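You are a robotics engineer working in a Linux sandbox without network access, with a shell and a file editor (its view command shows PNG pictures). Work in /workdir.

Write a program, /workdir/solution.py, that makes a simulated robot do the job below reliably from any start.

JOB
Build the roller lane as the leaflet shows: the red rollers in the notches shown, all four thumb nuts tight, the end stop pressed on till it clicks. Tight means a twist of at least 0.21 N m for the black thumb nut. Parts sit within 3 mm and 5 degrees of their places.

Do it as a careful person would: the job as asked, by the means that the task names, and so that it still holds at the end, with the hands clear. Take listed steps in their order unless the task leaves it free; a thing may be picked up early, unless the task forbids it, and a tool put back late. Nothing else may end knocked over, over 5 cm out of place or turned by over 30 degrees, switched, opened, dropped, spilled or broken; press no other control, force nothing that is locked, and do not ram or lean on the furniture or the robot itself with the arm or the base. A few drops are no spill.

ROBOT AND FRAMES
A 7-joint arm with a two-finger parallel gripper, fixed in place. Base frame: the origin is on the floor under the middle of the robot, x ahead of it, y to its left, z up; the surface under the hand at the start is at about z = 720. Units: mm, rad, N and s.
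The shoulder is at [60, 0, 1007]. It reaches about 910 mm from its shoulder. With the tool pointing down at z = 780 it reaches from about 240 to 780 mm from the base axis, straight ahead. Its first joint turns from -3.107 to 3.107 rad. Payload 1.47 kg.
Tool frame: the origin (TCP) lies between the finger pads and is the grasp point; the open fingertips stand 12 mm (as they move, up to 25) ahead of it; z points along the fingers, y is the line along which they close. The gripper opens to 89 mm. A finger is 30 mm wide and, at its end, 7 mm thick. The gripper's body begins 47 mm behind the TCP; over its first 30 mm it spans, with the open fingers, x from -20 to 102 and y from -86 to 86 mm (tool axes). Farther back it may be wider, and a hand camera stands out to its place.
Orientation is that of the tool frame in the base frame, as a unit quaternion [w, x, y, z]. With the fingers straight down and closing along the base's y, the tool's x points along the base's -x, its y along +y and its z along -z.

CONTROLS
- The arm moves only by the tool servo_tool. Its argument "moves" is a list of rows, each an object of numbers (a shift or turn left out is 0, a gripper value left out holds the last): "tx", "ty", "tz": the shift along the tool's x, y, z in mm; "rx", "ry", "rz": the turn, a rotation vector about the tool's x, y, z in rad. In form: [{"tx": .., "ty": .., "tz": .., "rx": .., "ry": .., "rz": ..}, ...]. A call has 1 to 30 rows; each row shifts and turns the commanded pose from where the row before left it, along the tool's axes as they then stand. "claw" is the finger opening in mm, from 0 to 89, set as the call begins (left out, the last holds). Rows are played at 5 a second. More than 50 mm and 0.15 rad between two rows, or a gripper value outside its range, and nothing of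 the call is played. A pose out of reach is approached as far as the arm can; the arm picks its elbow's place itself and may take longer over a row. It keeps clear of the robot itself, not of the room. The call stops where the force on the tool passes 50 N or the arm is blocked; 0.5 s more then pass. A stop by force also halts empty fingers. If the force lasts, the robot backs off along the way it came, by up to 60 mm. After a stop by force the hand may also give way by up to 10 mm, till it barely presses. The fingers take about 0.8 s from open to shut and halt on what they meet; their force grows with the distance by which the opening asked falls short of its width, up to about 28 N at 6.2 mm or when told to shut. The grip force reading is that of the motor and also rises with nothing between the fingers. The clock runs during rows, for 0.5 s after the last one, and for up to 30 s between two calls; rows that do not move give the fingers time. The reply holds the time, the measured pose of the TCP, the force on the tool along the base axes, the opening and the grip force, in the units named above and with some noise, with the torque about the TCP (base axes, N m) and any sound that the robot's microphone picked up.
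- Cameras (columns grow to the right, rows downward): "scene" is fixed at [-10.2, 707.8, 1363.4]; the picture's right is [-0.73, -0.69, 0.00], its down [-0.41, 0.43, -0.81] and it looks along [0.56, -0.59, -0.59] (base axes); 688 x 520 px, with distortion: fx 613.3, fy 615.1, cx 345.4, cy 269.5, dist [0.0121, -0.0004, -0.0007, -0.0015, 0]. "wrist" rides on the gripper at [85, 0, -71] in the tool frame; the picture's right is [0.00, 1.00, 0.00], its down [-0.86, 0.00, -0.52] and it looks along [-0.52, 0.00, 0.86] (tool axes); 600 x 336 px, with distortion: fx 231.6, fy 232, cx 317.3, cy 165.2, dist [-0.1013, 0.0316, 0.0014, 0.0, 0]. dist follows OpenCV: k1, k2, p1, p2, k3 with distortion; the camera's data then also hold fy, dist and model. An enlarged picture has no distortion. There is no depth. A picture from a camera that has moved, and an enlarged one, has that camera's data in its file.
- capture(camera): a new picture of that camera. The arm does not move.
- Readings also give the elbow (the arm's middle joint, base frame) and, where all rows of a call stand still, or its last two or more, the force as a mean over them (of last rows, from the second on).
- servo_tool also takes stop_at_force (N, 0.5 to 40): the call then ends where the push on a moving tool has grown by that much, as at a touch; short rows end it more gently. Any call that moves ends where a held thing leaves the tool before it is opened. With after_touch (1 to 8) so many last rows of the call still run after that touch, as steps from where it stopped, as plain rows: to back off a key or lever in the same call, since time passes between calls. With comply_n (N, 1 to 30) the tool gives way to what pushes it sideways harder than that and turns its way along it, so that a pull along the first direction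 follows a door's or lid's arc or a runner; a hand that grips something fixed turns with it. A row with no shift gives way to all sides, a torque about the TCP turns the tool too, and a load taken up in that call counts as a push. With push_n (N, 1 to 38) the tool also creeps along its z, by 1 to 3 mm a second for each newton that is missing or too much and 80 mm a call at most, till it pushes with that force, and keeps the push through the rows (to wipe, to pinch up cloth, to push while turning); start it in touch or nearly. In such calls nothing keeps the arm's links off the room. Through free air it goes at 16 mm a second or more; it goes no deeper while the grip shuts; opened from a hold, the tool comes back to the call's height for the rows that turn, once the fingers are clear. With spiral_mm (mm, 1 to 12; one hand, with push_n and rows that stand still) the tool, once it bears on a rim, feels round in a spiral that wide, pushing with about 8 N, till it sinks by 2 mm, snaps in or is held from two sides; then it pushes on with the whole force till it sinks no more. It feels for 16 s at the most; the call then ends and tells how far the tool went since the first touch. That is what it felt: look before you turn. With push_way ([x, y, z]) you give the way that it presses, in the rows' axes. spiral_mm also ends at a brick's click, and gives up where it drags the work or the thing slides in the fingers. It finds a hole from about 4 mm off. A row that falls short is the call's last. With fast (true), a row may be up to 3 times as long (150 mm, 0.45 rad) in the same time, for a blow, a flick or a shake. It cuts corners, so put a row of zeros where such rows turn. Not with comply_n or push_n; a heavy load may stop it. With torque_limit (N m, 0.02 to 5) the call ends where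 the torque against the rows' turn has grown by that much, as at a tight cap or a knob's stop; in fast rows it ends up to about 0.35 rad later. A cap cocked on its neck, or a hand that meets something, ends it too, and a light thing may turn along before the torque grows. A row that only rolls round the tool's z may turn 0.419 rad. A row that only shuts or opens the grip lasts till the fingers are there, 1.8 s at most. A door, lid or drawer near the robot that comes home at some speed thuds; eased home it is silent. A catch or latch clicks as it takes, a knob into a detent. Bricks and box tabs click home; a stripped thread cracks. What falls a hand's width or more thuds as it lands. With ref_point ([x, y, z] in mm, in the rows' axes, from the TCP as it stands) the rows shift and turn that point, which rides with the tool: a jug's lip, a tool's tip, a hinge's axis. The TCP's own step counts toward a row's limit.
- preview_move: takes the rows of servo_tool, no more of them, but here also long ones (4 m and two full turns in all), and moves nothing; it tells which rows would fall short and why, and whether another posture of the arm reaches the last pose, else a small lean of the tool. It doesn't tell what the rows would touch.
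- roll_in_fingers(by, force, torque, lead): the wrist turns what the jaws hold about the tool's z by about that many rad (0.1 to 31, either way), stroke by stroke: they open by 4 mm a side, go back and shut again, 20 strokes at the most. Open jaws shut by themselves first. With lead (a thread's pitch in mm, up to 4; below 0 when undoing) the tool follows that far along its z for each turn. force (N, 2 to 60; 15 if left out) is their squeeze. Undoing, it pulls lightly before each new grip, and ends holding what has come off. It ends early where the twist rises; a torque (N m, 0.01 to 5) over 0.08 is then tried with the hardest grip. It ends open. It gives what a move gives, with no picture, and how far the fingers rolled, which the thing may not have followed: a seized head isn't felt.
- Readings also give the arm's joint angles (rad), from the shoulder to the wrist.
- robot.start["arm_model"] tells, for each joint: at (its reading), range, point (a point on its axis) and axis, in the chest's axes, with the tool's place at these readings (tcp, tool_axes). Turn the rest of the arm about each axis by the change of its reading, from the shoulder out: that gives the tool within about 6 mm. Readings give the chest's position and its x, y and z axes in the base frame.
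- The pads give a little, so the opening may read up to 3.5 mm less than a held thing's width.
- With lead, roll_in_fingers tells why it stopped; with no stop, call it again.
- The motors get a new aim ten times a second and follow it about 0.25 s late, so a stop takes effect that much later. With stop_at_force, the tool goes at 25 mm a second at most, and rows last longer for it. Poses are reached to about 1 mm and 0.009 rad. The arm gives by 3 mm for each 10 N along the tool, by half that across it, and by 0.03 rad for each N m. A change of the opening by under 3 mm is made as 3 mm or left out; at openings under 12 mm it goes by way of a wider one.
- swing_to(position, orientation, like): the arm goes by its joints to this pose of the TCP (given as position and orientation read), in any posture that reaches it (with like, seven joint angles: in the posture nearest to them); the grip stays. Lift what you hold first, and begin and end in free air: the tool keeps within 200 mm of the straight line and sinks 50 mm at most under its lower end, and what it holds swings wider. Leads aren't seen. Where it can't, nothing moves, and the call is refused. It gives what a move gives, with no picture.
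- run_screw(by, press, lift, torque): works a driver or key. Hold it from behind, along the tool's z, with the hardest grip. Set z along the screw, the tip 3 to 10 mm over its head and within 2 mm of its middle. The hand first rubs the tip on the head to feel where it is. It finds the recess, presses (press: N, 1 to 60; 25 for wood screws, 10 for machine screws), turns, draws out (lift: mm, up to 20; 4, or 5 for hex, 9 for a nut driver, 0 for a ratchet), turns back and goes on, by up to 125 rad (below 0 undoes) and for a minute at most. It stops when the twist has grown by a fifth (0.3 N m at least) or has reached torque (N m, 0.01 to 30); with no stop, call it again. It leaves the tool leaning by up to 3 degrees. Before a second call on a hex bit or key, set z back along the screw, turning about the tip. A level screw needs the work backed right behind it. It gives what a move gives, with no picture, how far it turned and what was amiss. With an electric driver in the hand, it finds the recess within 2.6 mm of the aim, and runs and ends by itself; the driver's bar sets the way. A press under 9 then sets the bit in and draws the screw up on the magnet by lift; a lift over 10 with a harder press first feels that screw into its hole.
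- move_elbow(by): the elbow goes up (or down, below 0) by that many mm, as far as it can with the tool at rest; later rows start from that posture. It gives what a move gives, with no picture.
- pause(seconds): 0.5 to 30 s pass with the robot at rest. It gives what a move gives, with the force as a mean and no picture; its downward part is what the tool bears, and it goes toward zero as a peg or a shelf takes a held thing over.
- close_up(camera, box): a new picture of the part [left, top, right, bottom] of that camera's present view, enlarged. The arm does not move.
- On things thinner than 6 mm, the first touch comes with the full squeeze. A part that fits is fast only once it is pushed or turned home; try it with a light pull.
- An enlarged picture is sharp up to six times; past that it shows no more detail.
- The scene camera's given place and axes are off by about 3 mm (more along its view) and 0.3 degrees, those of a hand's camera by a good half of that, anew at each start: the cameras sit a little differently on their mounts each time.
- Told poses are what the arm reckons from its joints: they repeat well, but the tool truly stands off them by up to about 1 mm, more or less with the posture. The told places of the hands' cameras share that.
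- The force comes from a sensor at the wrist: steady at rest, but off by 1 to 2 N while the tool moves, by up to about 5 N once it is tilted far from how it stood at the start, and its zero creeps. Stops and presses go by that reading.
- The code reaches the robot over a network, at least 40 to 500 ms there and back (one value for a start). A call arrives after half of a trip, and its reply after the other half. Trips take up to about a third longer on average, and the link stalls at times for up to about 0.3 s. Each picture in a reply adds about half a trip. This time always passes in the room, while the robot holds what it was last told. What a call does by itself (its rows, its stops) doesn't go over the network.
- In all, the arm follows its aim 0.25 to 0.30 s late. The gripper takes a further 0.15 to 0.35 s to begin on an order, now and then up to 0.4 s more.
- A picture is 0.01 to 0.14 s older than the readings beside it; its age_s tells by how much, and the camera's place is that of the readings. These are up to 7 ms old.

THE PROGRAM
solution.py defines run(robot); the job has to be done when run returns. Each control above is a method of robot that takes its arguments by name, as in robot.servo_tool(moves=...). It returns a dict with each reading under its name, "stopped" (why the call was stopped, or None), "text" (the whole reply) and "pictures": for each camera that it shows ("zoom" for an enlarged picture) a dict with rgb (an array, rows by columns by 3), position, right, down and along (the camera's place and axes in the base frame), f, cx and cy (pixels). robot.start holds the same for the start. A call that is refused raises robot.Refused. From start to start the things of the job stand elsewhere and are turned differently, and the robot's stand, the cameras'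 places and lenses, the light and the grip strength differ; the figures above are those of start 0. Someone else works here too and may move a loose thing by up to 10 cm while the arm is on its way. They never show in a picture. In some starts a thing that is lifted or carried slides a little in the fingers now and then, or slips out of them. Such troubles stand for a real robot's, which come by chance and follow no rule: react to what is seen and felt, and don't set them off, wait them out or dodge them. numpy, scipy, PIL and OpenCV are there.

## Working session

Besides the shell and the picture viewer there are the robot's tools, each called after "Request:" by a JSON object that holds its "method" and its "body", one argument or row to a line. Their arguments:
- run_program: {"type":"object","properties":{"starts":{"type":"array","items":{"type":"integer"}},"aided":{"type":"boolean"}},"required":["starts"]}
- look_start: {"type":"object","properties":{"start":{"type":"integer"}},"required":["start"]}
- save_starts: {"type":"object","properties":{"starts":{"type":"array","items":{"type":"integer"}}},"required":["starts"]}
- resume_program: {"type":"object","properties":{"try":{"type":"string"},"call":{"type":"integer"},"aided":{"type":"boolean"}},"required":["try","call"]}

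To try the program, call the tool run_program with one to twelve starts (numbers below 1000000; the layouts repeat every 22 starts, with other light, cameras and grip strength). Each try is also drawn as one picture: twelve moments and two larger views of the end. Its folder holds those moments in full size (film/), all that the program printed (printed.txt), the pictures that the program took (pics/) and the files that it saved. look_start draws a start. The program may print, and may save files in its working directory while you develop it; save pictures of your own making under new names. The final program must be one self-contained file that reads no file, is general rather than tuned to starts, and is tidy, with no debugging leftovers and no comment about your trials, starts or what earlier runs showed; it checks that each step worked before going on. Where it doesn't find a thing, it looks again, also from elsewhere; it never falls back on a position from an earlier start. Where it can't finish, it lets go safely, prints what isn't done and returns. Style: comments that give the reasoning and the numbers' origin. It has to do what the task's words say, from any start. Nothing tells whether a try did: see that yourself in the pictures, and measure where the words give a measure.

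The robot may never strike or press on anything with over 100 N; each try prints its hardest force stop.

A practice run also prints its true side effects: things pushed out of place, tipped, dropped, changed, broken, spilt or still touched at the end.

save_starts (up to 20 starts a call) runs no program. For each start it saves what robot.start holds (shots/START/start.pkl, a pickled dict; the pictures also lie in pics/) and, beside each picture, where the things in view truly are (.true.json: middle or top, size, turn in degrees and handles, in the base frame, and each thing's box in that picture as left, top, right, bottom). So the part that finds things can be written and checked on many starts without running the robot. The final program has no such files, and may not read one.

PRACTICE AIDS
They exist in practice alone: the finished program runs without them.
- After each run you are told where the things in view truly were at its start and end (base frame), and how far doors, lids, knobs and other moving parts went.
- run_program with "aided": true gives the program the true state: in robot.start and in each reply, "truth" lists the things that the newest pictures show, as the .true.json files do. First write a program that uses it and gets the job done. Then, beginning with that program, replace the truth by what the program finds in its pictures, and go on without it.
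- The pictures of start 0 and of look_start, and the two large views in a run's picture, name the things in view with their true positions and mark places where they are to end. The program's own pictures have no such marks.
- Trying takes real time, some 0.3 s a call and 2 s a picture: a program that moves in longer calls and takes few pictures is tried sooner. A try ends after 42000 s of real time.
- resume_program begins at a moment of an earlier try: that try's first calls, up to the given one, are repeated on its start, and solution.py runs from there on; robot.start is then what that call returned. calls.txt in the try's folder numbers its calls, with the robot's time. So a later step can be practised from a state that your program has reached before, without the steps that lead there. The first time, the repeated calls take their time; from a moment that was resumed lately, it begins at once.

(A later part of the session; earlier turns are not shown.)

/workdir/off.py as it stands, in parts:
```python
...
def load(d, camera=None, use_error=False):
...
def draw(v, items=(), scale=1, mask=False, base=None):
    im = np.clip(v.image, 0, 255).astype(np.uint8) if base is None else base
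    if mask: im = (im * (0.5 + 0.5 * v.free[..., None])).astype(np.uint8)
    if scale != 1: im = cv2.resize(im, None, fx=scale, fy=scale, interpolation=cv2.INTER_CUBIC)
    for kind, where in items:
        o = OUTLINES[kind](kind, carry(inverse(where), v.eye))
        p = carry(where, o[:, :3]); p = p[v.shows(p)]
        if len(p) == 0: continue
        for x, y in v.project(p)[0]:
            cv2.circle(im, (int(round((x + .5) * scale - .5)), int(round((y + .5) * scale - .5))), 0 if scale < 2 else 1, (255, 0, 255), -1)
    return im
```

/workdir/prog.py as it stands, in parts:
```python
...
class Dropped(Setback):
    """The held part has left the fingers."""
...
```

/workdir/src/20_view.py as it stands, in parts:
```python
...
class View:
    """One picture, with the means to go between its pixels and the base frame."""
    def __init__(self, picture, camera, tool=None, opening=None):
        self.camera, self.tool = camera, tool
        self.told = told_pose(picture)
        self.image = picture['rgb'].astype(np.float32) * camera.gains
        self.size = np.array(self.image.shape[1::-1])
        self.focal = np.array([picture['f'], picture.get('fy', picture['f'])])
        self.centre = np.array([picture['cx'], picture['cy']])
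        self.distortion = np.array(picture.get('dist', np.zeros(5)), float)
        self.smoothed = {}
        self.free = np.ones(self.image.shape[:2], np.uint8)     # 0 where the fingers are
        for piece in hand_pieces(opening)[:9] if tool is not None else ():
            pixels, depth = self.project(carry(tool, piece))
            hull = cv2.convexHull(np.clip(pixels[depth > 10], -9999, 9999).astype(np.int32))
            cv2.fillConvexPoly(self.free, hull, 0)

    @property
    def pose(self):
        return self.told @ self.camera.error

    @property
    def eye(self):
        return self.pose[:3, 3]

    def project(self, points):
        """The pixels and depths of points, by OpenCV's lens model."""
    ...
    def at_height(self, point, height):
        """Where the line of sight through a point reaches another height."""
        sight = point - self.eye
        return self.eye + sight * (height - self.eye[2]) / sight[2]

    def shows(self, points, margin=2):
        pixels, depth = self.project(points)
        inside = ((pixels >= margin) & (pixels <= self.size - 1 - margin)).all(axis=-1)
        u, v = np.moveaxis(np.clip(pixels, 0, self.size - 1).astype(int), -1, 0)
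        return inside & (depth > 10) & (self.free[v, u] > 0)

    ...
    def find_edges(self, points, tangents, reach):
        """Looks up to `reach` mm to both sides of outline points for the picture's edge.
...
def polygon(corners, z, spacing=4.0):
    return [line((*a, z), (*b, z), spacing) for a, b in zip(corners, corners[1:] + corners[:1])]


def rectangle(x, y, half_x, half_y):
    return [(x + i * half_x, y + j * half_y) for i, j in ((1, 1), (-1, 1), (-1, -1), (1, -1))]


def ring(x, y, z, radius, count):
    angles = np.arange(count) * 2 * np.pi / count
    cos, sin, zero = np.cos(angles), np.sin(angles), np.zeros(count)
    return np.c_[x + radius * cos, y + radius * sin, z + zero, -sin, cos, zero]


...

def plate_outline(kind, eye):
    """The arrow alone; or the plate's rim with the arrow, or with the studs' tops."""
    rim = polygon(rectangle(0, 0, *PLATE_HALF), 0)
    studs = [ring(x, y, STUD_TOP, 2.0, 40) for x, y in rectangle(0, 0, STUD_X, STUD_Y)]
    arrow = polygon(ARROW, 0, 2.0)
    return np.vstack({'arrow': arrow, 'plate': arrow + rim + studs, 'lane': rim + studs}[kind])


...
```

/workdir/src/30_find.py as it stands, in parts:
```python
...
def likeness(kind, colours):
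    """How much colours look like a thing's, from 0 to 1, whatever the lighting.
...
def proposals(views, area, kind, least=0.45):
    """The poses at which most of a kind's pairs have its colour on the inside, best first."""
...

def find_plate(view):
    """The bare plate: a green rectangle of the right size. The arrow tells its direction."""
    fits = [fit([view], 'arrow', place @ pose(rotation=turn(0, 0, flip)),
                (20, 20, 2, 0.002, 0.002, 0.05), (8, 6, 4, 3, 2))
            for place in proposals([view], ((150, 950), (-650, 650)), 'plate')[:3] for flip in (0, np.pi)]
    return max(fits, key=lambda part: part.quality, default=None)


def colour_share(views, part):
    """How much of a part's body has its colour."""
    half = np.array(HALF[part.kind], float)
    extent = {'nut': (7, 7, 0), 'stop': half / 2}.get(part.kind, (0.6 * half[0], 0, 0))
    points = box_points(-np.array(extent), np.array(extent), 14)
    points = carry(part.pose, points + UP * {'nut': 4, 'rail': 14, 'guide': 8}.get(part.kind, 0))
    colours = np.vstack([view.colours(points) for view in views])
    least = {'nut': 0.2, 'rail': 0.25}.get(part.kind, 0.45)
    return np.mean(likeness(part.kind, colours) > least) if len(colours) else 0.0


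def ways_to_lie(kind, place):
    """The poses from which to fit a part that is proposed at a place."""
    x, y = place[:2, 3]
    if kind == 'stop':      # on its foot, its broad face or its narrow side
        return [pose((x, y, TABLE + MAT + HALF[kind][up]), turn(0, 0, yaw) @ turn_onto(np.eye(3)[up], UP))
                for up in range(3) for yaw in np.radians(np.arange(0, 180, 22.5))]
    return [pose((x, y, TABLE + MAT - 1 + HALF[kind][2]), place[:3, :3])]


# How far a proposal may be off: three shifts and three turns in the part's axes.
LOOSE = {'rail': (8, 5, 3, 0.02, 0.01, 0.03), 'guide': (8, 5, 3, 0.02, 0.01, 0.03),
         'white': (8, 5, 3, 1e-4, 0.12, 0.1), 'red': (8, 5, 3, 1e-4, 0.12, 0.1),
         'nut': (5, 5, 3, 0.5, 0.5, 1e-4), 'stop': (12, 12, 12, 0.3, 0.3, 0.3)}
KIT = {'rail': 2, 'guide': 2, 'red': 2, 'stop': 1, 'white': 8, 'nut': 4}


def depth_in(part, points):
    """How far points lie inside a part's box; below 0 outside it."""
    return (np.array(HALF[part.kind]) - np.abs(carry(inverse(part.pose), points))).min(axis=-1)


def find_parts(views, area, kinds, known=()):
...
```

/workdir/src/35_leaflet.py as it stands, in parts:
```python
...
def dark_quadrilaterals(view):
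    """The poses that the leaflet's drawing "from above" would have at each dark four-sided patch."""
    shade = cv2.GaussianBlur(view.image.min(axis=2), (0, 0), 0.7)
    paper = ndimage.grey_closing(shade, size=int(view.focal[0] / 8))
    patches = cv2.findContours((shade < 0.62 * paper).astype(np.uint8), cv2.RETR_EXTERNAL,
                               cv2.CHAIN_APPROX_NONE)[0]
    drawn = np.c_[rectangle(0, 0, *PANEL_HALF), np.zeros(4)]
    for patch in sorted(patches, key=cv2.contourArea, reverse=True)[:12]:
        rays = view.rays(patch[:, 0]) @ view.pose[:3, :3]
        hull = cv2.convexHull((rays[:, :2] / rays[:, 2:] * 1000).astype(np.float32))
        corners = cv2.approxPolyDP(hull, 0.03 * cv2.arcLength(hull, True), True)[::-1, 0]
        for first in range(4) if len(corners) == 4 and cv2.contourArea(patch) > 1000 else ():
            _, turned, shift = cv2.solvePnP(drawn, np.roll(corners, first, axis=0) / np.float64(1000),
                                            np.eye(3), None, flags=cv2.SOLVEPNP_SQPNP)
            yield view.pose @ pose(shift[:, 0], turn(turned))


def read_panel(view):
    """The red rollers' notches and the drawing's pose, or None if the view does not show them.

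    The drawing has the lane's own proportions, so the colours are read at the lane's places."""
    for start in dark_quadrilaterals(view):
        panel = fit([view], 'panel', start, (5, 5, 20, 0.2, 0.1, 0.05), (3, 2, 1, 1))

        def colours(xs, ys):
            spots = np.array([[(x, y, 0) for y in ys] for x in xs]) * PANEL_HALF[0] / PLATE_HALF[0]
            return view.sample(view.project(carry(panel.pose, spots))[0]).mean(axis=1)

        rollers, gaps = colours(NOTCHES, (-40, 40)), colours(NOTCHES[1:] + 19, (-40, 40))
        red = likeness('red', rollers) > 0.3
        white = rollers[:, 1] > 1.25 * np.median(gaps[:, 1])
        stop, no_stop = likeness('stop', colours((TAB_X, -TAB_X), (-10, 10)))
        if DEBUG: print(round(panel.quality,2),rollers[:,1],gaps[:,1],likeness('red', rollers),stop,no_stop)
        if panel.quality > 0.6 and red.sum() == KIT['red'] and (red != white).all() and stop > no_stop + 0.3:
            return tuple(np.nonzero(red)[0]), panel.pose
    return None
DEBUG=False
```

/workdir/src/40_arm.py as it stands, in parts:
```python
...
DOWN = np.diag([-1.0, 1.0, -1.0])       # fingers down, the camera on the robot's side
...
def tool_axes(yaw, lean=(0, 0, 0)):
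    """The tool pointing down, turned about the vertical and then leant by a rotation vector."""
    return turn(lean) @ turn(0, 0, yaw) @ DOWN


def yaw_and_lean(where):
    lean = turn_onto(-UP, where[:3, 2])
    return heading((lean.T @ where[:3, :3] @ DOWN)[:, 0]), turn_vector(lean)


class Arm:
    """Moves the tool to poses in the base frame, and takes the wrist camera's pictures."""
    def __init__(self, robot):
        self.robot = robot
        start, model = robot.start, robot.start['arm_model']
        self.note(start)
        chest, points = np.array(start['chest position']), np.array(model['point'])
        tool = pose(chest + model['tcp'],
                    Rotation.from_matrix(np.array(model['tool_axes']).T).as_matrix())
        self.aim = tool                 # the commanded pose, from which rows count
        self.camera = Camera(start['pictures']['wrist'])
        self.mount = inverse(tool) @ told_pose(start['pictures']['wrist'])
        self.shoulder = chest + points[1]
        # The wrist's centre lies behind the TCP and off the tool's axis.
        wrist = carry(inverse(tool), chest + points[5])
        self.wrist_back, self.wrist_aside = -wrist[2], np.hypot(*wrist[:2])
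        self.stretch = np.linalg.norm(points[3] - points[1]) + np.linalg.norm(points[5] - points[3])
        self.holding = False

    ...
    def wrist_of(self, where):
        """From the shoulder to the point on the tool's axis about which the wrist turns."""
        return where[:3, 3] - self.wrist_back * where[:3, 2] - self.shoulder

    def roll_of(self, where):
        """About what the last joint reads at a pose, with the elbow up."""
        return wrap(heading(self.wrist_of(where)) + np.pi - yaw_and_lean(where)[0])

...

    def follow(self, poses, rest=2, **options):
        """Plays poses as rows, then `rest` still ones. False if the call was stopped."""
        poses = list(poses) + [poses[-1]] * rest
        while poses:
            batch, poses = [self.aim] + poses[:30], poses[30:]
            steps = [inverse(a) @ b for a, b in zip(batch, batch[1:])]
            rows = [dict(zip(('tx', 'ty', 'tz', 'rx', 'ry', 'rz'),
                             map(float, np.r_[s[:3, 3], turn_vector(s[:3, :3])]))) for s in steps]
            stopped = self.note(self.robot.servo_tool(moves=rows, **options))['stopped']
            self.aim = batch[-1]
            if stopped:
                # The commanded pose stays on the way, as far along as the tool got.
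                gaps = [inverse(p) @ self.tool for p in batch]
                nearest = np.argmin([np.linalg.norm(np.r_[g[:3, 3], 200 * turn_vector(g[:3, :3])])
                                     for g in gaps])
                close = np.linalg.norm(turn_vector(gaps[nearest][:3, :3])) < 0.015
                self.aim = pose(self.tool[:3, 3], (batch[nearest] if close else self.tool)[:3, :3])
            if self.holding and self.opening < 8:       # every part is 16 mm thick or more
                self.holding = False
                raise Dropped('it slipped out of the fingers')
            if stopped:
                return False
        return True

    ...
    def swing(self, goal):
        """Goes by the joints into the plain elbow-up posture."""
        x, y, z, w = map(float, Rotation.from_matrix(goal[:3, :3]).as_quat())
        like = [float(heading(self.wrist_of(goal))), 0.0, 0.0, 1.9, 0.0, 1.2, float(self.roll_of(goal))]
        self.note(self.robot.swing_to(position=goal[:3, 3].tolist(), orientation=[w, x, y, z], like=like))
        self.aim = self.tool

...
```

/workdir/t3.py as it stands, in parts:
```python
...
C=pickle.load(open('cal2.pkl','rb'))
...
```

```bash
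cd /workdir && cat > src/10_head.py <<'EOF'
"""Builds the roller lane as its leaflet shows.

Every part is found in the wrist camera's pictures by fitting its outline, picked up, measured
again in the fingers and set into the lane under a force guard. The base plate lies loose, so
it is measured anew as the work goes on. Units: mm, rad, N. Poses are 4 x 4 matrices.
"""
import copy
import functools
import itertools

import cv2
import numpy as np
from scipy import ndimage
from scipy.spatial.transform import Rotation

# ---------------------------------------------------------------------------------------------
# The kit. Sizes are triangulated from close-ups. The lane's frame has its origin in the middle
# of the plate's top, x along the arrow and z up; a part's frame is in the middle of its box.
# ---------------------------------------------------------------------------------------------
TABLE = 720.0                       # from the task; refined when the plate is measured
MAT, PLATE = 6.0, 6.0               # thickness of the mat, and of the plate that lies on it
MAT_HALF, MAT_Y = (420.0, 171.5), 82.0      # the mat's size, and its middle as the kit is laid out
PLATE_HALF = (224.6, 81.3)
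ARROW = [(101.1, 0), (60.4, 25.4), (60.4, 8.7), (-100.3, 8.7), (-100.3, -8.7), (60.4, -8.7),
         (60.4, -25.4)]
STUD_X, STUD_Y, STUD_TOP = 205.0, 71.0, 59.7
THREAD = 6.0                        # a nut's way down from where its thread takes; the pitch is 1
TAB_X, TAB_HALF = 205.0, (5.8, 11.7, 9.2)
NOTCHES = 171.0 - 38.0 * np.arange(10)      # counted from the end stop
NOTCH_MOUTH = 5.3                   # half the width of a notch at its chamfered top
AXLE_Z = 23.0                       # a seated roller's axis over the plate
HOLE = 4.0                          # radius of the bars' holes; a stud's is 3
SLEEVE, PIN = 59.0, 3.0             # a roller's half length without its pins; their radius
NUT_HEAD = (-3.0, 8.0)              # the knurled head's extent along the nut's axis
HALF = {'rail': (220.0, 8.0, 14.0), 'guide': (220.0, 8.0, 8.0), 'white': (77.0, 12.0, 12.0),
        'red': (77.0, 12.0, 12.0), 'nut': (14.0, 14.0, 8.0), 'stop': (12.0, 28.0, 32.0)}
KIT = {'rail': 2, 'guide': 2, 'red': 2, 'stop': 1, 'white': 8, 'nut': 4}
BARS, ROLLERS = ('rail', 'guide'), ('white', 'red')
NAMES = {'rail': 'notched rail', 'guide': 'yellow guide', 'white': 'white roller',
         'red': 'red roller', 'nut': 'thumb nut', 'stop': 'end stop'}
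PANEL_HALF = (92.5, 33.5)           # the plate as the leaflet draws it from above
LEAFLET = ((-315, -50, 0), (110, 250, 0))   # the sheet's corners from that drawing's middle

UP = np.array([0.0, 0.0, 1.0])


class Setback(Exception):
    """A step did not work, but may be tried again."""


class Part:
    """A thing of a kind at a pose. Its quality is the share of its outline that was seen there."""

    def __init__(self, kind, where):
        self.kind, self.pose, self.quality = kind, where, 0.0

    @property
    def middle(self):
        return self.pose[:3, 3]

    def at(self, where):
        moved = copy.copy(self)
        moved.pose = where
        return moved

    def outline(self, eye):
        return OUTLINES[self.kind](self.kind, eye)

    def corners(self, margin=0.0):
        half = np.add(HALF[self.kind], margin)
        return carry(self.pose, box_points(-half, half))

    def surface(self):
        return carry(self.pose, surface_of(self.kind))

    def gap_to(self, points):
        """How far points lie outside the part's box; below 0 inside it."""
        return (np.abs(carry(inverse(self.pose), points)) - HALF[self.kind]).max(axis=-1)


# ---------------------------------------------------------------------------------------------
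# Geometry
# ---------------------------------------------------------------------------------------------
def turn(*vector):
    """The rotation matrix of a rotation vector."""
    return cv2.Rodrigues(np.ravel(vector).astype(float))[0]


def turn_vector(rotation):
    return Rotation.from_matrix(rotation).as_rotvec()


def turn_onto(a, b):
    """The smallest rotation that takes the unit vector a to b."""
    axis = np.cross(a, b)
    return turn(unit(axis) * np.arctan2(np.linalg.norm(axis), a @ b))


def unit(vector):
    return vector / (np.linalg.norm(vector, axis=-1, keepdims=True) + 1e-12)


def angle_between(a, b):
    return np.arccos(np.clip(a @ b, -1, 1))


def wrap(angle):
    return (angle + np.pi) % (2 * np.pi) - np.pi


def heading(vector):
    return np.arctan2(vector[1], vector[0])


def pose(position=(0, 0, 0), rotation=np.eye(3)):
    result = np.eye(4)
    result[:3, :3], result[:3, 3] = rotation, position
    return result


def turned(*vector):
    return pose(rotation=turn(*vector))


def inverse(where):
    return pose(-where[:3, :3].T @ where[:3, 3], where[:3, :3].T)


def carry(where, points):
    """Points given in the frame `where`, in its parent frame."""
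    return np.asarray(points, float) @ where[:3, :3].T + where[:3, 3]


def shifted(where, shift):
    return pose(where[:3, 3] + shift, where[:3, :3])


def raised(where, height):
    return shifted(where, UP * height)


def backed(tool, distance):
    """A tool pose drawn back along the fingers."""
    return shifted(tool, -distance * tool[:3, 2])


def box_points(low, high, spacing=1e9):
    """A grid of points on the faces of a box; without a spacing, its corners."""
    axes = [np.linspace(a, b, int(np.ceil(abs(b - a) / spacing)) + 1) for a, b in zip(low, high)]
    grid = np.array(list(itertools.product(*axes)))
    return grid[((grid == low) | (grid == high)).any(axis=1)]


def tube_points(radius, low, high):
    """Points on a cylinder about z."""
    return np.vstack([ring(0, 0, z, radius, int(2 * radius))[:, :3]
                      for z in np.linspace(low, high, int((high - low) / 4) + 2)])


@functools.lru_cache(None)
def surface_of(kind):
    """Points about 4 mm apart on a part, for keeping the hand clear of it."""
    half = np.array(HALF[kind])
    if kind in ROLLERS:
        return np.vstack([tube_points(half[1], -SLEEVE, SLEEVE),
                          tube_points(PIN, -half[0], half[0])])[:, [2, 0, 1]]
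    if kind == 'nut':
        return np.vstack([tube_points(half[0], *NUT_HEAD), tube_points(8, -half[2], half[2])])
    return box_points(-half, half, 4.0)


# ---------------------------------------------------------------------------------------------
# The hand's shape in the tool frame, measured in the scene camera's pictures
# ---------------------------------------------------------------------------------------------
def tip_reach(opening):
    """How far the fingertips stand ahead of the TCP (found by touching a flat top)."""
    return float(np.interp(opening, (0, 16, 28, 35, 50, 70, 89),
                           (24.6, 25.2, 25.0, 24.6, 22.8, 18.8, 12.3)))


@functools.lru_cache(None)
def hand_boxes(opening):
    """The hand's half at y > 0 as boxes (low, high), and the corners of both halves' boxes."""
    tip, pad = tip_reach(opening), opening / 2
    link = np.linspace((0, pad + 12, tip - 44), (0, pad + 42, tip - 66), 5)
    boxes = np.array([((-15, pad, tip - 40), (15, pad + 7, tip)),               # pad
                      ((-9, pad + 7, tip - 40), (9, pad + 12.5, tip - 9)),      # rib on its back
                      ((-14, pad - 2, tip - 66), (14, pad + 14, tip - 42)),     # inner link
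                      *((joint - (11, 7, 7), joint + (11, 7, 7)) for joint in link),
                      ((-25, 0, -100), (25, 50, -47)),          # body
                      ((-42, 0, -230), (42, 52, -100)),         # upper body and wrist
                      ((25, 0, -98), (102, 15, -60)),           # camera
                      ((-62, 0, -112), (-25, 17, -72))], float)     # box on the hand's back
    return boxes, np.array([box_points(*box) * (1, side, 1) for box in boxes for side in (1, -1)])
EOF
python3 - <<'EOF'
p='/workdir/src/20_view.py'; s=open(p).read()
old=s[s.index("        self.free = np.ones"):s.index("    @property\n    def pose")]
s=s.replace(old,'''        self.free = np.ones(self.image.shape[:2], np.uint8)
        for corners in hand_boxes(round(opening))[1][:18] if tool is not None else ():
            self.hide(carry(tool, corners))             # the fingers and the body

    def hide(self, corners):
        """Leaves out of account what lies behind a convex thing."""
        ends = np.array(list(itertools.combinations(corners, 2)))
        pixels, depth = self.project(np.vstack(np.linspace(ends[:, 0], ends[:, 1], 12)))
        if (depth > 10).any():
            hull = cv2.convexHull(np.clip(pixels[depth > 10], -9999, 9999).astype(np.int32))
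            cv2.fillConvexPoly(self.free, hull, 0)

''')
old=s[s.index("def plate_outline"):]
s=s.replace(old,'''def flat_outline(kind, eye):
    corners = {'arrow': ARROW, 'mat': rectangle(0, 0, *MAT_HALF), 'panel': rectangle(0, 0, *PANEL_HALF)}
    return np.vstack(polygon(corners[kind], 0, 2.0 if kind == 'arrow' else 4.0))


OUTLINES = {'rail': bar_outline, 'guide': bar_outline, 'white': roller_outline,
            'red': roller_outline, 'nut': nut_outline, 'stop': stop_outline,
            'arrow': flat_outline, 'mat': flat_outline, 'panel': flat_outline}


class Lane(Part):
    """The plate, and the parts that are built onto it with their poses in its frame."""

    def __init__(self, where):
        super().__init__('lane', where)
        self.built = []

    def parts(self):
        return [part.at(self.pose @ part.pose) for part in self.built]

    def outline(self, eye):
        """The rim, the studs' flat tops (4 mm across) and whatever lies uppermost."""
        strokes = polygon(rectangle(0, 0, *PLATE_HALF), 0)
        strokes += [ring(x, y, STUD_TOP, 2.0, 40) for x, y in rectangle(0, 0, STUD_X, STUD_Y)]
        if not any(part.kind in ROLLERS for part in self.built):
            strokes += polygon(ARROW, 0, 2.0)
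        covered = [np.sign(part.middle[1]) for part in self.built if part.kind == 'guide']
        for part in self.built:
            if part.kind != 'rail' or np.sign(part.middle[1]) not in covered:
                own = part.outline(carry(inverse(part.pose), eye))
                strokes.append(np.c_[carry(part.pose, own[:, :3]), own[:, 3:] @ part.pose[:3, :3].T])
        return np.vstack(strokes)

    def surface(self):
        studs = [tube_points(3, 0, STUD_TOP) + (x, y, 0) for x, y in rectangle(0, 0, STUD_X, STUD_Y)]
        tab = box_points(-np.array(TAB_HALF), np.array(TAB_HALF), 4.0) + (TAB_X, 0, TAB_HALF[2])
        return carry(self.pose, np.vstack(studs + [tab] + [part.surface() for part in self.built]))


# ---------------------------------------------------------------------------------------------
# Fitting outlines to pictures
# ---------------------------------------------------------------------------------------------
FAINT = 0.035       # the least contrast that is an edge; grain stays under about 0.02


def edges_of(view, part, reach):
    """The outline's points that show in a view, and what View.find_edges gives for them."""
    outline = part.outline(carry(inverse(part.pose), view.eye))
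    points, tangents = carry(part.pose, outline[:, :3]), outline[:, 3:] @ part.pose[:3, :3].T
    shown = view.shows(points, 4)
    if shown.sum() < 6:
        return None
    return (points[shown],) + view.find_edges(points[shown], tangents[shown], reach)


def support(views, part):
    """The share of an outline that lies on an edge of the views, to 0.7 mm or a pixel."""
    found = filter(None, (edges_of(view, part, 1.5) for view in views))
    hits = [(np.abs(offset) < span / 2) & (contrast > FAINT) for _, offset, contrast, _, span in found]
    return float(np.concatenate(hits).mean()) if hits else 0.0


def fit(views, start, slack, reaches, camera=None):
    """Moves the part `start` so that its outline lies on the edges in the views.

    `slack` is how far off it may be: three shifts and three turns in its own axes. Each of
    `reaches` is one round, which looks that far for edges. With `camera`, that camera's
    mounting error is estimated along with the pose."""
    part = start.at(start.pose)
    mount_slack = (3, 3, 3, 0.006, 0.006, 0.006) if camera else ()     # twice what the task tells
    stiffness = 1 / np.square(np.r_[slack, mount_slack])
    for reach in reaches:
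        rows, offsets, weights, spans = [], [], [], []
        for view in views:
            found = edges_of(view, part, reach)
            if found is None:
                continue
            points, offset, contrast, change, span = found
            # How the offsets answer to shifts and turns of the thing and, opposite, of the camera.
            columns = [sign * answer @ frame[:3, :3]
                       for sign, frame in ((1, part.pose), (-1, view.pose))[:2 if camera else 1]
                       for answer in (change, np.cross(points - frame[:3, 3], change))]
            rows.append(np.hstack(columns))
            offsets.append(offset)
            # Neighbouring points err alike, so a view counts as 12 of them at the most.
            weights.append(np.clip(contrast / FAINT / 2 - 0.3, 0, 1) * min(1, 12 / len(offset)))
            spans.append(np.full(len(offset), span))
        if not rows:
            break
        rows, offsets, weights, spans = map(np.concatenate, (rows, offsets, weights, spans))
        moved = [inverse(start.pose) @ part.pose] + ([camera.error] if camera else [])
        strain = np.concatenate([np.r_[m[:3, 3], turn_vector(m[:3, :3])] for m in moved])
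        step = np.zeros(len(stiffness))
        for share in (1.0, 0.5, 0.3, 0.2):          # Cauchy weights that narrow step by step
            scale = np.maximum(0.5, share * spans)
            weight = weights / (1 + ((offsets - rows @ step) / scale) ** 2) / scale ** 2
            step = np.linalg.solve(rows.T @ (rows * weight[:, None]) + np.diag(stiffness),
                                   rows.T @ (weight * offsets) - stiffness * strain)
        part.pose = part.pose @ pose(step[:3], turn(step[3:6]))
        if camera:
            camera.error = camera.error @ pose(step[6:9], turn(step[9:]))
    part.quality = support(views, part)
    return part


def best_fit(views, starts, slack, reaches):
    return max((fit(views, start, slack, reaches) for start in starts), key=lambda part: part.quality)
''')
open(p,'w').write(s)

p='/workdir/src/30_find.py'; s=open(p).read()
old=s[s.index("def find_plate(view)"):]
s=s.replace(old,'''def find_plate(view):
    """The bare plate's arrow, in a green rectangle of the right size; None if there is none."""
    starts = [Part('arrow', place @ turned(0, 0, flip)) for flip in (0, np.pi)
              for place in proposals([view], ((150, 950), (-650, 650)), 'plate')[:3]]
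    if starts:
        arrow = best_fit([view], starts, (20, 20, 2, 0.002, 0.002, 0.05), (8, 6, 4, 3, 2))
        return arrow if arrow.quality > 0.85 else None      # the wrong way round it gets 0.75
    return None


def has_colour(views, part):
    """Whether most of a part's body has its colour."""
    half = np.array(HALF[part.kind])
    extent = np.array({'nut': (6, 6, 0), 'stop': half / 2}.get(part.kind, (0.6 * half[0], 0, 0)))
    top = UP * (half[2] if part.kind in BARS else 3 if part.kind == 'nut' else 0)
    points = carry(part.pose, box_points(-extent, extent, 12) + top)
    colours = np.vstack([view.colours(points) for view in views])
    least = {'nut': 0.2, 'rail': 0.25}.get(part.kind, 0.4)
    return len(colours) > 0 and np.mean(likeness(part.kind, colours) > least) > 0.6


def ways_to_lie(part):
    """Poses round a roughly known one from which to fit a part, so that one fit ends right."""
    if part.kind == 'stop':         # on its foot, its broad face or its narrow side
        foot = part.middle * (1, 1, 0) + UP * part.corners()[:, 2].min()
        poses = [pose(foot + UP * HALF['stop'][up], turn(0, 0, yaw) @ turn_onto(np.eye(3)[up], UP))
                 for up in range(3) for yaw in np.radians(np.arange(0, 180, 30))]
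    elif part.kind == 'nut':        # on its collar, tipped onto its rim, on its side or on its head
        tips = [(0, 0)] + [(0.7, way) for way in range(0, 360, 60)]
        tips += [(np.pi / 2, way) for way in range(0, 360, 45)] + [(np.pi, 0)]
        poses = [pose(part.middle, turn(0, 0, np.radians(way)) @ turn(tip, 0, 0)) for tip, way in tips]
    elif part.kind in ROLLERS:
        poses = [part.pose @ turned(0, 0, yaw) for yaw in (-0.07, 0.07)]
    else:
        poses = []
    return [part] + [part.at(where) for where in poses]


# How far a rough pose may be off: three shifts and three turns in the part's axes.
ROUGH = {'rail': (8, 5, 3, 0.02, 0.01, 0.03), 'guide': (8, 5, 3, 0.02, 0.01, 0.03),
         'white': (8, 5, 4, 1e-4, 0.12, 0.1), 'red': (8, 5, 4, 1e-4, 0.12, 0.1),
         'nut': (5, 5, 5, 0.4, 0.4, 1e-4), 'stop': (20, 20, 20, 0.3, 0.3, 0.3)}


def find_parts(views, area, kinds, lane):
    """The loose parts of these kinds that show in an area, the surest first."""
    found = []
    for kind in kinds:
        for place in proposals(views, area, kind)[:3 * KIT[kind] + 12]:
            spot = place[:3, 3]
            near = sorted((view for view in views if view.shows(spot[None], 8)[0]),
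                          key=lambda view: -unit(view.eye - spot)[2])[:3]
            # A part that fell onto the lane lies higher, by up to the guides' tops.
            on_lane = (np.abs(carry(inverse(lane.pose), spot))[:2] < np.add(PLATE_HALF, 20)).all()
            feet = TABLE + MAT + np.array((6, 22, 38, 50) if on_lane else (-1,))
            starts = [Part(kind, pose(view.at_height(spot, foot + HALF[kind][2]), place[:3, :3]))
                      for view in near[:1] for foot in feet]
            if not starts or not has_colour(near[:1], starts[0]) or is_known(starts, found + lane.parts()):
                continue
            if kind in ROLLERS + ('stop',):
                starts = [other for start in starts for other in ways_to_lie(start)]
            part = best_fit(near, starts, ROUGH[kind], (18, 13) * (kind == 'stop') + (9, 6, 4, 3, 2))
            if part.quality > 0.42 and has_colour(near, part) and not is_known([part], found + lane.parts()):
                found.append(part)
    return sorted(found, key=lambda part: -part.quality)


def is_known(guesses, parts):
    """Whether a guess lies within a known part, or is that part itself a little off."""
    return any(part.gap_to(guess.middle) < (3 if part.kind == guess.kind else 0)
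               for part in parts for guess in guesses)
''')
open(p,'w').write(s)

p='/workdir/src/35_leaflet.py'; s=open(p).read()
s=s.replace("fit([view], 'panel', start,","fit([view], Part('panel', start),")
s=s.replace("        if DEBUG: print(round(panel.quality,2),rollers[:,1],gaps[:,1],likeness('red', rollers),stop,no_stop)\n","").replace("DEBUG=False\n","")
s=s.replace("_, turned, shift = cv2","_, tilt, shift = cv2").replace("turn(turned))","turn(tilt))")
open(p,'w').write(s)

p='/workdir/src/40_arm.py'; s=open(p).read()
old=s[s.index("        self.stretch = "):s.index("    def follow(")]
s=s.replace(old,'''        self.upper, self.fore = (np.linalg.norm(points[i + 2] - points[i]) for i in (1, 3))
        self.holding = False

    def note(self, reply):
        w, x, y, z = reply['orientation']
        self.reply = reply
        self.tool = pose(reply['position'], Rotation.from_quat([x, y, z, w]).as_matrix())
        self.opening = reply['opening']
        return reply

    def posture(self, where):
        """With the elbow up: the stretch left in mm, the wrist's bend and its roll."""
        fingers = where[:3, 2]
        forearm = on_axis = where[:3, 3] - self.wrist_back * fingers - self.shoulder
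        for _ in range(3):
            outward = unit(forearm - (forearm @ fingers) * fingers)
            wrist = on_axis - self.wrist_aside * outward
            span = np.linalg.norm(wrist)
            along = (span ** 2 + self.upper ** 2 - self.fore ** 2) / (2 * span)
            rise = np.sqrt(max(0.0, self.upper ** 2 - along ** 2))
            forearm = wrist * (1 - along / span) - rise * unit(UP - wrist * wrist[2] / span ** 2)
        return (self.upper + self.fore - span, angle_between(unit(forearm), fingers),
                -heading(outward @ where[:3, :3]))

    def reaches(self, where, spare=1.0):
        """Whether a pose is within the arm's stretch, and clear of the wrist's limits."""
        stretch, bend, roll = self.posture(where)
        # The task's inner limit, 240 mm from the base axis, is 180 mm from the shoulder.
        near = np.hypot(*(backed(where, self.wrist_back)[:2, 3] - self.shoulder[:2]))
        return (stretch > 12 * spare and near > 160 + 20 * spare and bend > 0.3 * spare
                and abs(roll) < 3.0 - 0.3 * spare)

    def path(self, start, goal, step=45.0):
        """Poses on the straight way, turning the way round that keeps the last joint in range."""
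        (yaw, lean), (goal_yaw, goal_lean) = yaw_and_lean(start), yaw_and_lean(goal)
        shift, spin = goal[:3, 3] - start[:3, 3], wrap(goal_yaw - yaw)
        roll = self.reply['joint angles'][6] if start is self.aim else self.posture(start)[2]
        ways = []
        for spin in (spin, spin - np.copysign(2 * np.pi, spin)):
            turning = abs(spin) + np.linalg.norm(goal_lean - lean)
            count = int(np.ceil(max(1, np.linalg.norm(shift) / step, turning / 0.13)))
            ways.append([pose(start[:3, 3] + shift * t, tool_axes(yaw + spin * t, lean + (goal_lean - lean) * t))
                         for t in np.arange(1, count + 1) / count])
            if abs(np.unwrap([roll] + [self.posture(where)[2] for where in ways[-1]])[-1]) < np.pi or turning < 0.1:
                return ways[-1]
        return ways[0]

''')
s=s.replace("raise Dropped('it slipped","raise Setback('it slipped")
s=s.replace("like = [float(heading(self.wrist_of(goal))), 0.0, 0.0, 1.9, 0.0, 1.2, float(self.roll_of(goal))]","like = [float(heading(goal[:3, 3] - self.shoulder)), 0.0, 0.0, 1.9, 0.0, 1.2, float(self.posture(goal)[2])]")
open(p,'w').write(s)
EOF
cat > src/50_plan.py <<'EOF'


# ---------------------------------------------------------------------------------------------
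# Planning: where the hand fits
# ---------------------------------------------------------------------------------------------
FAR = 15.0          # clearances are not told apart beyond this
APPROACH = 60.0     # the straight way in to a part along the fingers, and out again


class Room:
    """The known things on the table, as points that the hand keeps clear of."""

    def __init__(self, lane, mat, leaflet, loose):
        self.lane, self.mat = lane, mat
        points = [lane.surface()] + [part.surface() for part in loose]
        if leaflet is not None:     # 6 mm in front of the sheet, for the error of its pose
            points.append(carry(leaflet, box_points(*np.array(LEAFLET), 10.0) + 6 * UP))
        self.points = np.vstack(points)

    def floor(self, points):
        """The height of the plate, mat or table under points."""
        on_plate, on_mat = ((np.abs(carry(inverse(thing.pose), points)[..., :2]) < np.add(half, 1.5)).all(axis=-1)
                            for thing, half in ((self.lane, PLATE_HALF), (self.mat, MAT_HALF)))
        return self.lane.middle[2] - PLATE * ~on_plate - MAT * ~(on_plate | on_mat)

    def clearance(self, tool, opening, held=None):
        """The hand's least distance from things, and that of a part it holds."""
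        boxes, corners = hand_boxes(round(opening))
        corners = carry(tool, corners.reshape(-1, 3))
        if held:
            held = held.at(tool @ held.pose)
            corners = np.vstack([corners, held.corners()])
        low, high = corners.min(axis=0) - FAR, corners.max(axis=0) + FAR
        near = self.points[self.points[:, 2] > low[2]]
        near = near[((near > low) & (near < high)).all(axis=1)]
        local = carry(inverse(tool), near)
        local[:, 1] = np.abs(local[:, 1])
        gaps = np.maximum(boxes[:, None, 0] - local, local - boxes[:, None, 1]).max(axis=2)
        return min(gaps.min(initial=FAR), held.gap_to(near).min(initial=FAR) if held else FAR)

    def headroom(self, tool, opening):
        """The height of the hand's lowest corner over what lies under it."""
        corners = carry(tool, hand_boxes(round(opening))[1].reshape(-1, 3))
        return (corners[:, 2] - self.floor(corners)).min()

    def way_in(self, tool, opening, least):
        """The least clearance on the way in to a pose; it stops looking once under `least`."""
        gap = FAR
        for distance in np.linspace(0, APPROACH, 6):
            gap = min(gap, self.clearance(backed(tool, distance), opening))
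            if gap < least:
                break
        return gap


def grips(part):
    """Ways to grip a part, as (cost, the tool's pose in the part's frame, the width gripped).

    The fingers close along an axis of the part and may lean about that axis. Their tips go a
    depth past a point of the part, which may lie aside from the pads' middle."""
    kind, half, ways = part.kind, HALF[part.kind], []
    if kind in BARS:        # at the middle, which on a rail lies between two notches
        ways = [(0.02 * (20 - depth), turn(0, 0, flip), 0, (0, 0, half[2]), 0, depth, 16)
                for flip in (0, np.pi) for depth in (18, 13, 10, 8, 6.5)]
    elif kind in ROLLERS:   # the tips just past the axis, since the lane has no room for more
        level = turn(np.arctan2(-part.pose[2, 1], part.pose[2, 2]), 0, 0)
        ways = [(abs(along) / 100 + abs(roll), level @ turn(roll, 0, 0) @ turn(0, 0, flip), lean,
                 (along, 0, 0), 0, 4.5, 24)
                for flip in (0, np.pi) for roll in (0, -0.15, 0.15, -0.3, 0.3)
                for lean in np.arange(-0.45, 0.5, 0.075) for along in (0, -15, 15, -30, 30)]
    elif kind == 'nut':     # counted from the way round in which the fingers close level
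        level = np.arctan2(-part.pose[2, 1], -part.pose[2, 0]) + np.pi
        ways = [(0.06 * (7.5 - depth) + abs(aside) / 40, turn(0, 0, level + spin), lean,
                 (0, 0, np.mean(NUT_HEAD)), aside, depth, 28)
                for spin in np.radians(np.arange(0, 360, 15)) for lean in np.radians(np.arange(-70, 71, 7))
                for aside in (0, -7, 7) for depth in (7.5, 5, 3)]
    elif kind == 'stop':    # across its width or its thickness, near its top
        ways = [(0.03 * (10 - depth) + (20 - height) / 50, turn(0, 0, quarter * np.pi / 2), lean,
                 (0, 0, height), 0, depth, 2 * half[1 - quarter % 2])
                for quarter in range(4) for lean in np.radians(np.arange(-180, 180, 7.5))
                for height in (20, 10, 0) for depth in (10, 5, 0)]
    for cost, facing, lean, point, aside, depth, width in ways:
        axes = facing @ turn(0, lean, 0) @ DOWN
        yield cost, pose(point + axes @ (aside, 0, depth - tip_reach(width)), axes), width


def alike(goal, held):
    """The poses in which a held part sits as it does at `goal`, by its symmetry."""
    if held.kind == 'nut':
        return [goal @ turned(0, 0, spin) for spin in np.radians(np.arange(0, 360, 15))]
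    roll = 0.0
    if held.kind in ROLLERS:        # rolled so that the fingers close level and point down
        roll = np.arctan2(held.pose[2, 1], held.pose[2, 2]) + np.pi
    return [goal @ turned(0, 0, flip) @ turned(roll, 0, 0) for flip in (0, np.pi)]


def strain(arm, tool):
    """A cost for leaning the tool and for rolling the wrist."""
    return angle_between(tool[:3, 2], -UP) + 0.04 * abs(arm.posture(tool)[2])


def plan_release(arm, room, held, width, goals):
    """The best (cost, tool pose, opening) to let go of a held part at one of the goals, or None."""
    tools = [where @ inverse(held.pose) for goal in goals for where in alike(goal, held)]
    tools = [tool for tool in tools if tool[2, 2] < -0.42]      # leaning by up to 65 degrees
    best = None
    for cost, tool in sorted(((strain(arm, tool), tool) for tool in tools), key=lambda way: way[0]):
        if best and cost > best[0]:
            break
        if not (arm.reaches(tool) and arm.reaches(raised(tool, 70)) and room.headroom(tool, width) > 1):
            continue
        # A hand that has set its part into the lane is placed to half a millimetre.
        lowering = min(room.clearance(raised(tool, height), width) for height in (0, 10, 25, 45))
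        for opening in (width + 10, width + 4) if lowering > 0.3 else ():
            gap = min(lowering, room.way_in(tool, opening, -0.5))
            total = cost + 0.1 * max(0, 3 - gap) + 0.05 * (opening < width + 10)
            if gap > -0.5 and (not best or total < best[0]):
                best = (total, tool, opening)
    return best


def plan_grip(arm, room, part, goals):
    """The best (cost, tool pose, opening, width) to pick a part for one of the goals, or None."""
    ways = [(cost + angle_between(part.pose[:3, :3] @ grip[:3, 2], -UP), grip, width)
            for cost, grip, width in grips(part) if part.pose[2, :3] @ grip[:3, 2] < -0.55]
    best = None
    for cost, grip, width in sorted(ways, key=lambda way: way[0]):
        if best and cost > best[0]:
            break
        tool = part.pose @ grip
        # The part's own axis has to point up at the goal, whichever way round it goes in.
        release_lean = 0 if part.kind in ROLLERS else min(angle_between(goal[2, :3], -grip[:3, 2]) for goal in goals)
        cost += 0.04 * abs(arm.posture(tool)[2])
        if release_lean > 1.14 or best and cost + release_lean > best[0]:
            continue
        if not (arm.reaches(tool) and arm.reaches(raised(tool, 80), 0.5) and room.headroom(tool, width) > 1.2):
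            continue
        # Open wide where there is room: that forgives an error in the part's pose.
        gap, opening = max((room.way_in(tool, width + extra, 0.8) - 0.01 * extra, width + extra)
                           for extra in (16, 10, 6))
        cost += 0.15 * max(0, 4.9 - gap)
        if gap < 0.8 or best and cost + release_lean > best[0]:
            continue
        release = plan_release(arm, room.without(part), part.at(inverse(grip)), width, goals)
        if release and (not best or cost + release[0] < best[0]):
            best = (cost + release[0], tool, opening, width)
    return best
EOF
python3 - <<'EOF'
p='/workdir/src/50_plan.py'; s=open(p).read()
s=s.replace("""        self.points = np.vstack(points)

""","""        self.points = np.vstack(points)

    def without(self, part):
        rest = copy.copy(self)
        rest.points = self.points[part.gap_to(self.points) > 0.01]
        return rest

""",1)
s=s.replace("    best = None\n    for cost, grip, width in sorted","    best, emptied = None, room.without(part)\n    for cost, grip, width in sorted")
s=s.replace("plan_release(arm, room.without(part),","plan_release(arm, emptied,")
open(p,'w').write(s)
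p='/workdir/off.py'; s=open(p).read()
s=s.replace("""    for kind, where in items:
        o = OUTLINES[kind](kind, carry(inverse(where), v.eye))
""","""    for part in items:
        where = part.pose; o = part.outline(carry(inverse(where), v.eye))
""")
open(p,'w').write(s)
EOF
python3 build.py && cat > t8.py <<'EOF'
from off import *
from t3 import truth,C
import time,os
class R: pass
for s in map(int,sys.argv[1:]):
    V,cam=load(f'runs/009_start{s}'); cam.error=C[s][1]
    r=R(); r.start=pickle.load(open(f'shots/{s}/start.pkl','rb')); arm=Arm(r)
    S=[v for v in V[1:7] if v.tool[2,3]>900 and 'dist' in v.entry['pic'] and abs(yaw_and_lean(v.tool)[1][1]+.35)<.1]
    lane=Lane(C[s][0]); c=lane.middle; area=((c[0]-340,c[0]+170),(c[1]-600,c[1]+600))
    mat=fit(S,Part('mat',lane.pose@pose((0,MAT_Y,-PLATE))),(8,8,.1,1e-4,1e-4,.02),(8,5,3,2))
    t=time.time(); F=find_parts(S,area,KIT,lane); print(s,'%.1fs'%(time.time()-t),'mat',carry(inverse(lane.pose),mat.middle),round(mat.quality,2),[ (k,len([p for p in F if p.kind==k])) for k in KIT])
    F=[p for k in KIT for p in [p for p in F if p.kind==k][:KIT[k]]]
    leaf=read_panel(V[3])[1]
    slots=[('rail',(0,y,14)) for y in (-71,71)]+[('red' if i in (1,4) else 'white',(NOTCHES[i],0,23)) for i in (1,4,0,2,3,5,6,7,8,9)]+[('guide',(0,y,36)) for y in (-71,71)]+[('nut',(x,y,58)) for x,y in rectangle(0,0,205,71)]+[('stop',(205,0,32))]
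    for k,p in slots:
        g=pose(p,turn(0,0,np.pi/2*(k in ROLLERS))); room=Room(lane,mat,leaf,F); t=time.time()
        part=[p for p in F if p.kind==k][0]
        if k=='stop' and part.pose[2,2]<-.5: part.pose=part.pose@turned(np.pi,0,0)
        b=plan_grip(arm,room,part,[lane.pose@g])
        if b is None or b[0]>.45 or time.time()-t>1: print('   ',k,carry(inverse(lane.pose),part.middle),'tilt %.2f'%np.arccos(part.pose[2,2]),'%.1fs'%(time.time()-t),b and (round(b[0],2),round(yaw_and_lean(b[1])[0],2),yaw_and_lean(b[1])[1],b[2]))
        F.remove(part); lane.built.append(Part(k,g))
EOF
OMP_NUM_THREADS=1 python3 t8.py 0 2 4 9 3
```

```text
0 6.0s mat [ 0.73 82.57 -5.95] 0.75 [('rail', 2), ('guide', 2), ('red', 2), ('stop', 2), ('white', 8), ('nut', 11)]
    white [-339.43  216.89    6.7 ] tilt 0.00 2.0s (np.float64(0.49), np.float64(1.57), array([ 0., -0.,  0.]), 34)
    nut [ 282.75 -100.24   -1.87] tilt 0.17 0.4s (np.float64(0.47), np.float64(-3.13), array([-0.08, -0.15,  0.  ]), 38)
2 6.1s mat [ 0.5  81.88 -5.95] 0.7 [('rail', 2), ('guide', 2), ('red', 2), ('stop', 2), ('white', 9), ('nut', 8)]
    white [-340.53   10.15   -0.24] tilt 0.02 0.2s (np.float64(0.46), np.float64(1.58), array([0.02, 0.  , 0.  ]), 40)
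    stop [398.63 -98.35   5.5 ] tilt 1.62 0.1s None
4 5.6s mat [ 1.18 82.65 -5.97] 0.76 [('rail', 2), ('guide', 2), ('red', 2), ('stop', 2), ('white', 9), ('nut', 8)]
    nut [304.76 -98.26  -2.98] tilt 0.08 0.6s (np.float64(1.31), np.float64(-3.11), array([-0.07, -0.37,  0.  ]), 38)
    nut [-136.91 -122.22   -3.57] tilt 0.15 2.4s (np.float64(0.48), np.float64(-3.1), array([-0.15, -0.05,  0.  ]), 44)
    nut [345.84 -72.93   3.75] tilt 0.06 0.6s (np.float64(0.78), np.float64(-1.98), array([ 0.16, -0.09,  0.  ]), 44)
    stop [392.99 -52.76  27.98] tilt 0.01 0.1s (np.float64(0.84), np.float64(-3.14), array([-0.  , -0.39,  0.  ]), 40.0)
9 5.4s mat [ 1.02 81.57 -5.99] 0.77 [('rail', 2), ('guide', 2), ('red', 2), ('stop', 2), ('white', 10), ('nut', 13)]
    nut [-115.88 -124.06   -3.1 ] tilt 0.16 4.2s (np.float64(0.78), np.float64(3.12), array([-0.14, -0.08,  0.  ]), 38)
    nut [-329.23  -82.65    2.33] tilt 0.14 0.3s (np.float64(0.53), np.float64(3.04), array([-0.05, -0.11,  0.  ]), 44)
    stop [396.2  -87.96   6.5 ] tilt 1.60 0.2s (np.float64(1.97), np.float64(-2.26), array([ 0.42, -0.37,  0.  ]), 72.0)
3 5.9s mat [ 0.65 81.11 -5.94] 0.8 [('rail', 4), ('guide', 2), ('red', 2), ('stop', 2), ('white', 8), ('nut', 11)]
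    white [-207.86  283.82    7.02] tilt 0.00 3.5s (np.float64(1.16), np.float64(1.58), array([ 0.01, -0.15,  0.  ]), 40)
    nut [ -98.12 -128.37   -3.29] tilt 0.16 9.1s None
```

```bash
cd /workdir && cat > t9.py <<'EOF'
exec(open('t8.py').read().split("    slots=")[0])
for p in find_parts(S,area,KIT,lane): print(p.kind,carry(inverse(lane.pose),p.middle),round(p.quality,2),round(np.arccos(p.pose[2,2]),2))
print(carry(inverse(lane.pose),carry(leaf,box_points(*np.array(LEAFLET)))))
EOF
python3 t9.py 3
```

```text
3 6.3s mat [ 0.65 81.11 -5.94] 0.8 [('rail', 4), ('guide', 2), ('red', 2), ('stop', 2), ('white', 8), ('nut', 11)]
guide [  0.65 196.16   2.63] 1.0 0.0
stop [393.35 -53.67  27.06] 0.99 0.01
rail [  0.43 114.28   8.76] 0.99 0.0
nut [ -98.12 -128.37   -3.29] 0.95 0.16
nut [269.52 -99.33  -3.21] 0.95 0.1
guide [-34.78 266.07  -2.85] 0.89 0.0
nut [338.13 -66.68   3.32] 0.89 0.05
nut [-300.56  -74.78    3.42] 0.88 0.06
red [-339.02   60.67    6.71] 0.86 0.0
white [-339.61    8.74    4.49] 0.85 0.01
white [341.02   8.61   3.92] 0.82 0.01
red [340.8  59.6   6.6] 0.8 0.02
white [341.3  111.75   7.17] 0.73 0.03
white [-375.63  242.78    5.75] 0.71 0.01
white [-339.34  112.27    6.9 ] 0.69 0.0
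white [406.61 213.97   4.98] 0.67 0.01
stop [565.27 136.01  28.09] 0.64 0.2
white [341.17 163.99   6.25] 0.64 0.02
rail [-139.48  155.81    7.3 ] 0.62 0.0
rail [103.56 155.21   8.48] 0.61 0.0
white [-207.86  283.82    7.02] 0.59 0.0
rail [  0.62 171.52   8.52] 0.56 0.0
nut [575.51 159.53   2.54] 0.56 0.11
nut [158.61 127.68   1.32] 0.51 0.19
nut [-198.12  -76.21   11.33] 0.48 0.17
nut [-154.91  132.7     1.33] 0.47 0.04
nut [-252.39  301.53    2.18] 0.45 0.19
nut [404.51  -9.99   3.75] 0.45 0.24
nut [-191.15  132.54    0.71] 0.43 0.11
[[-147.38 -180.37   70.26]
 [-145.75  -28.27 -188.32]
 [ 277.61 -179.24   73.59]
 [ 279.23  -27.15 -184.99]]
```

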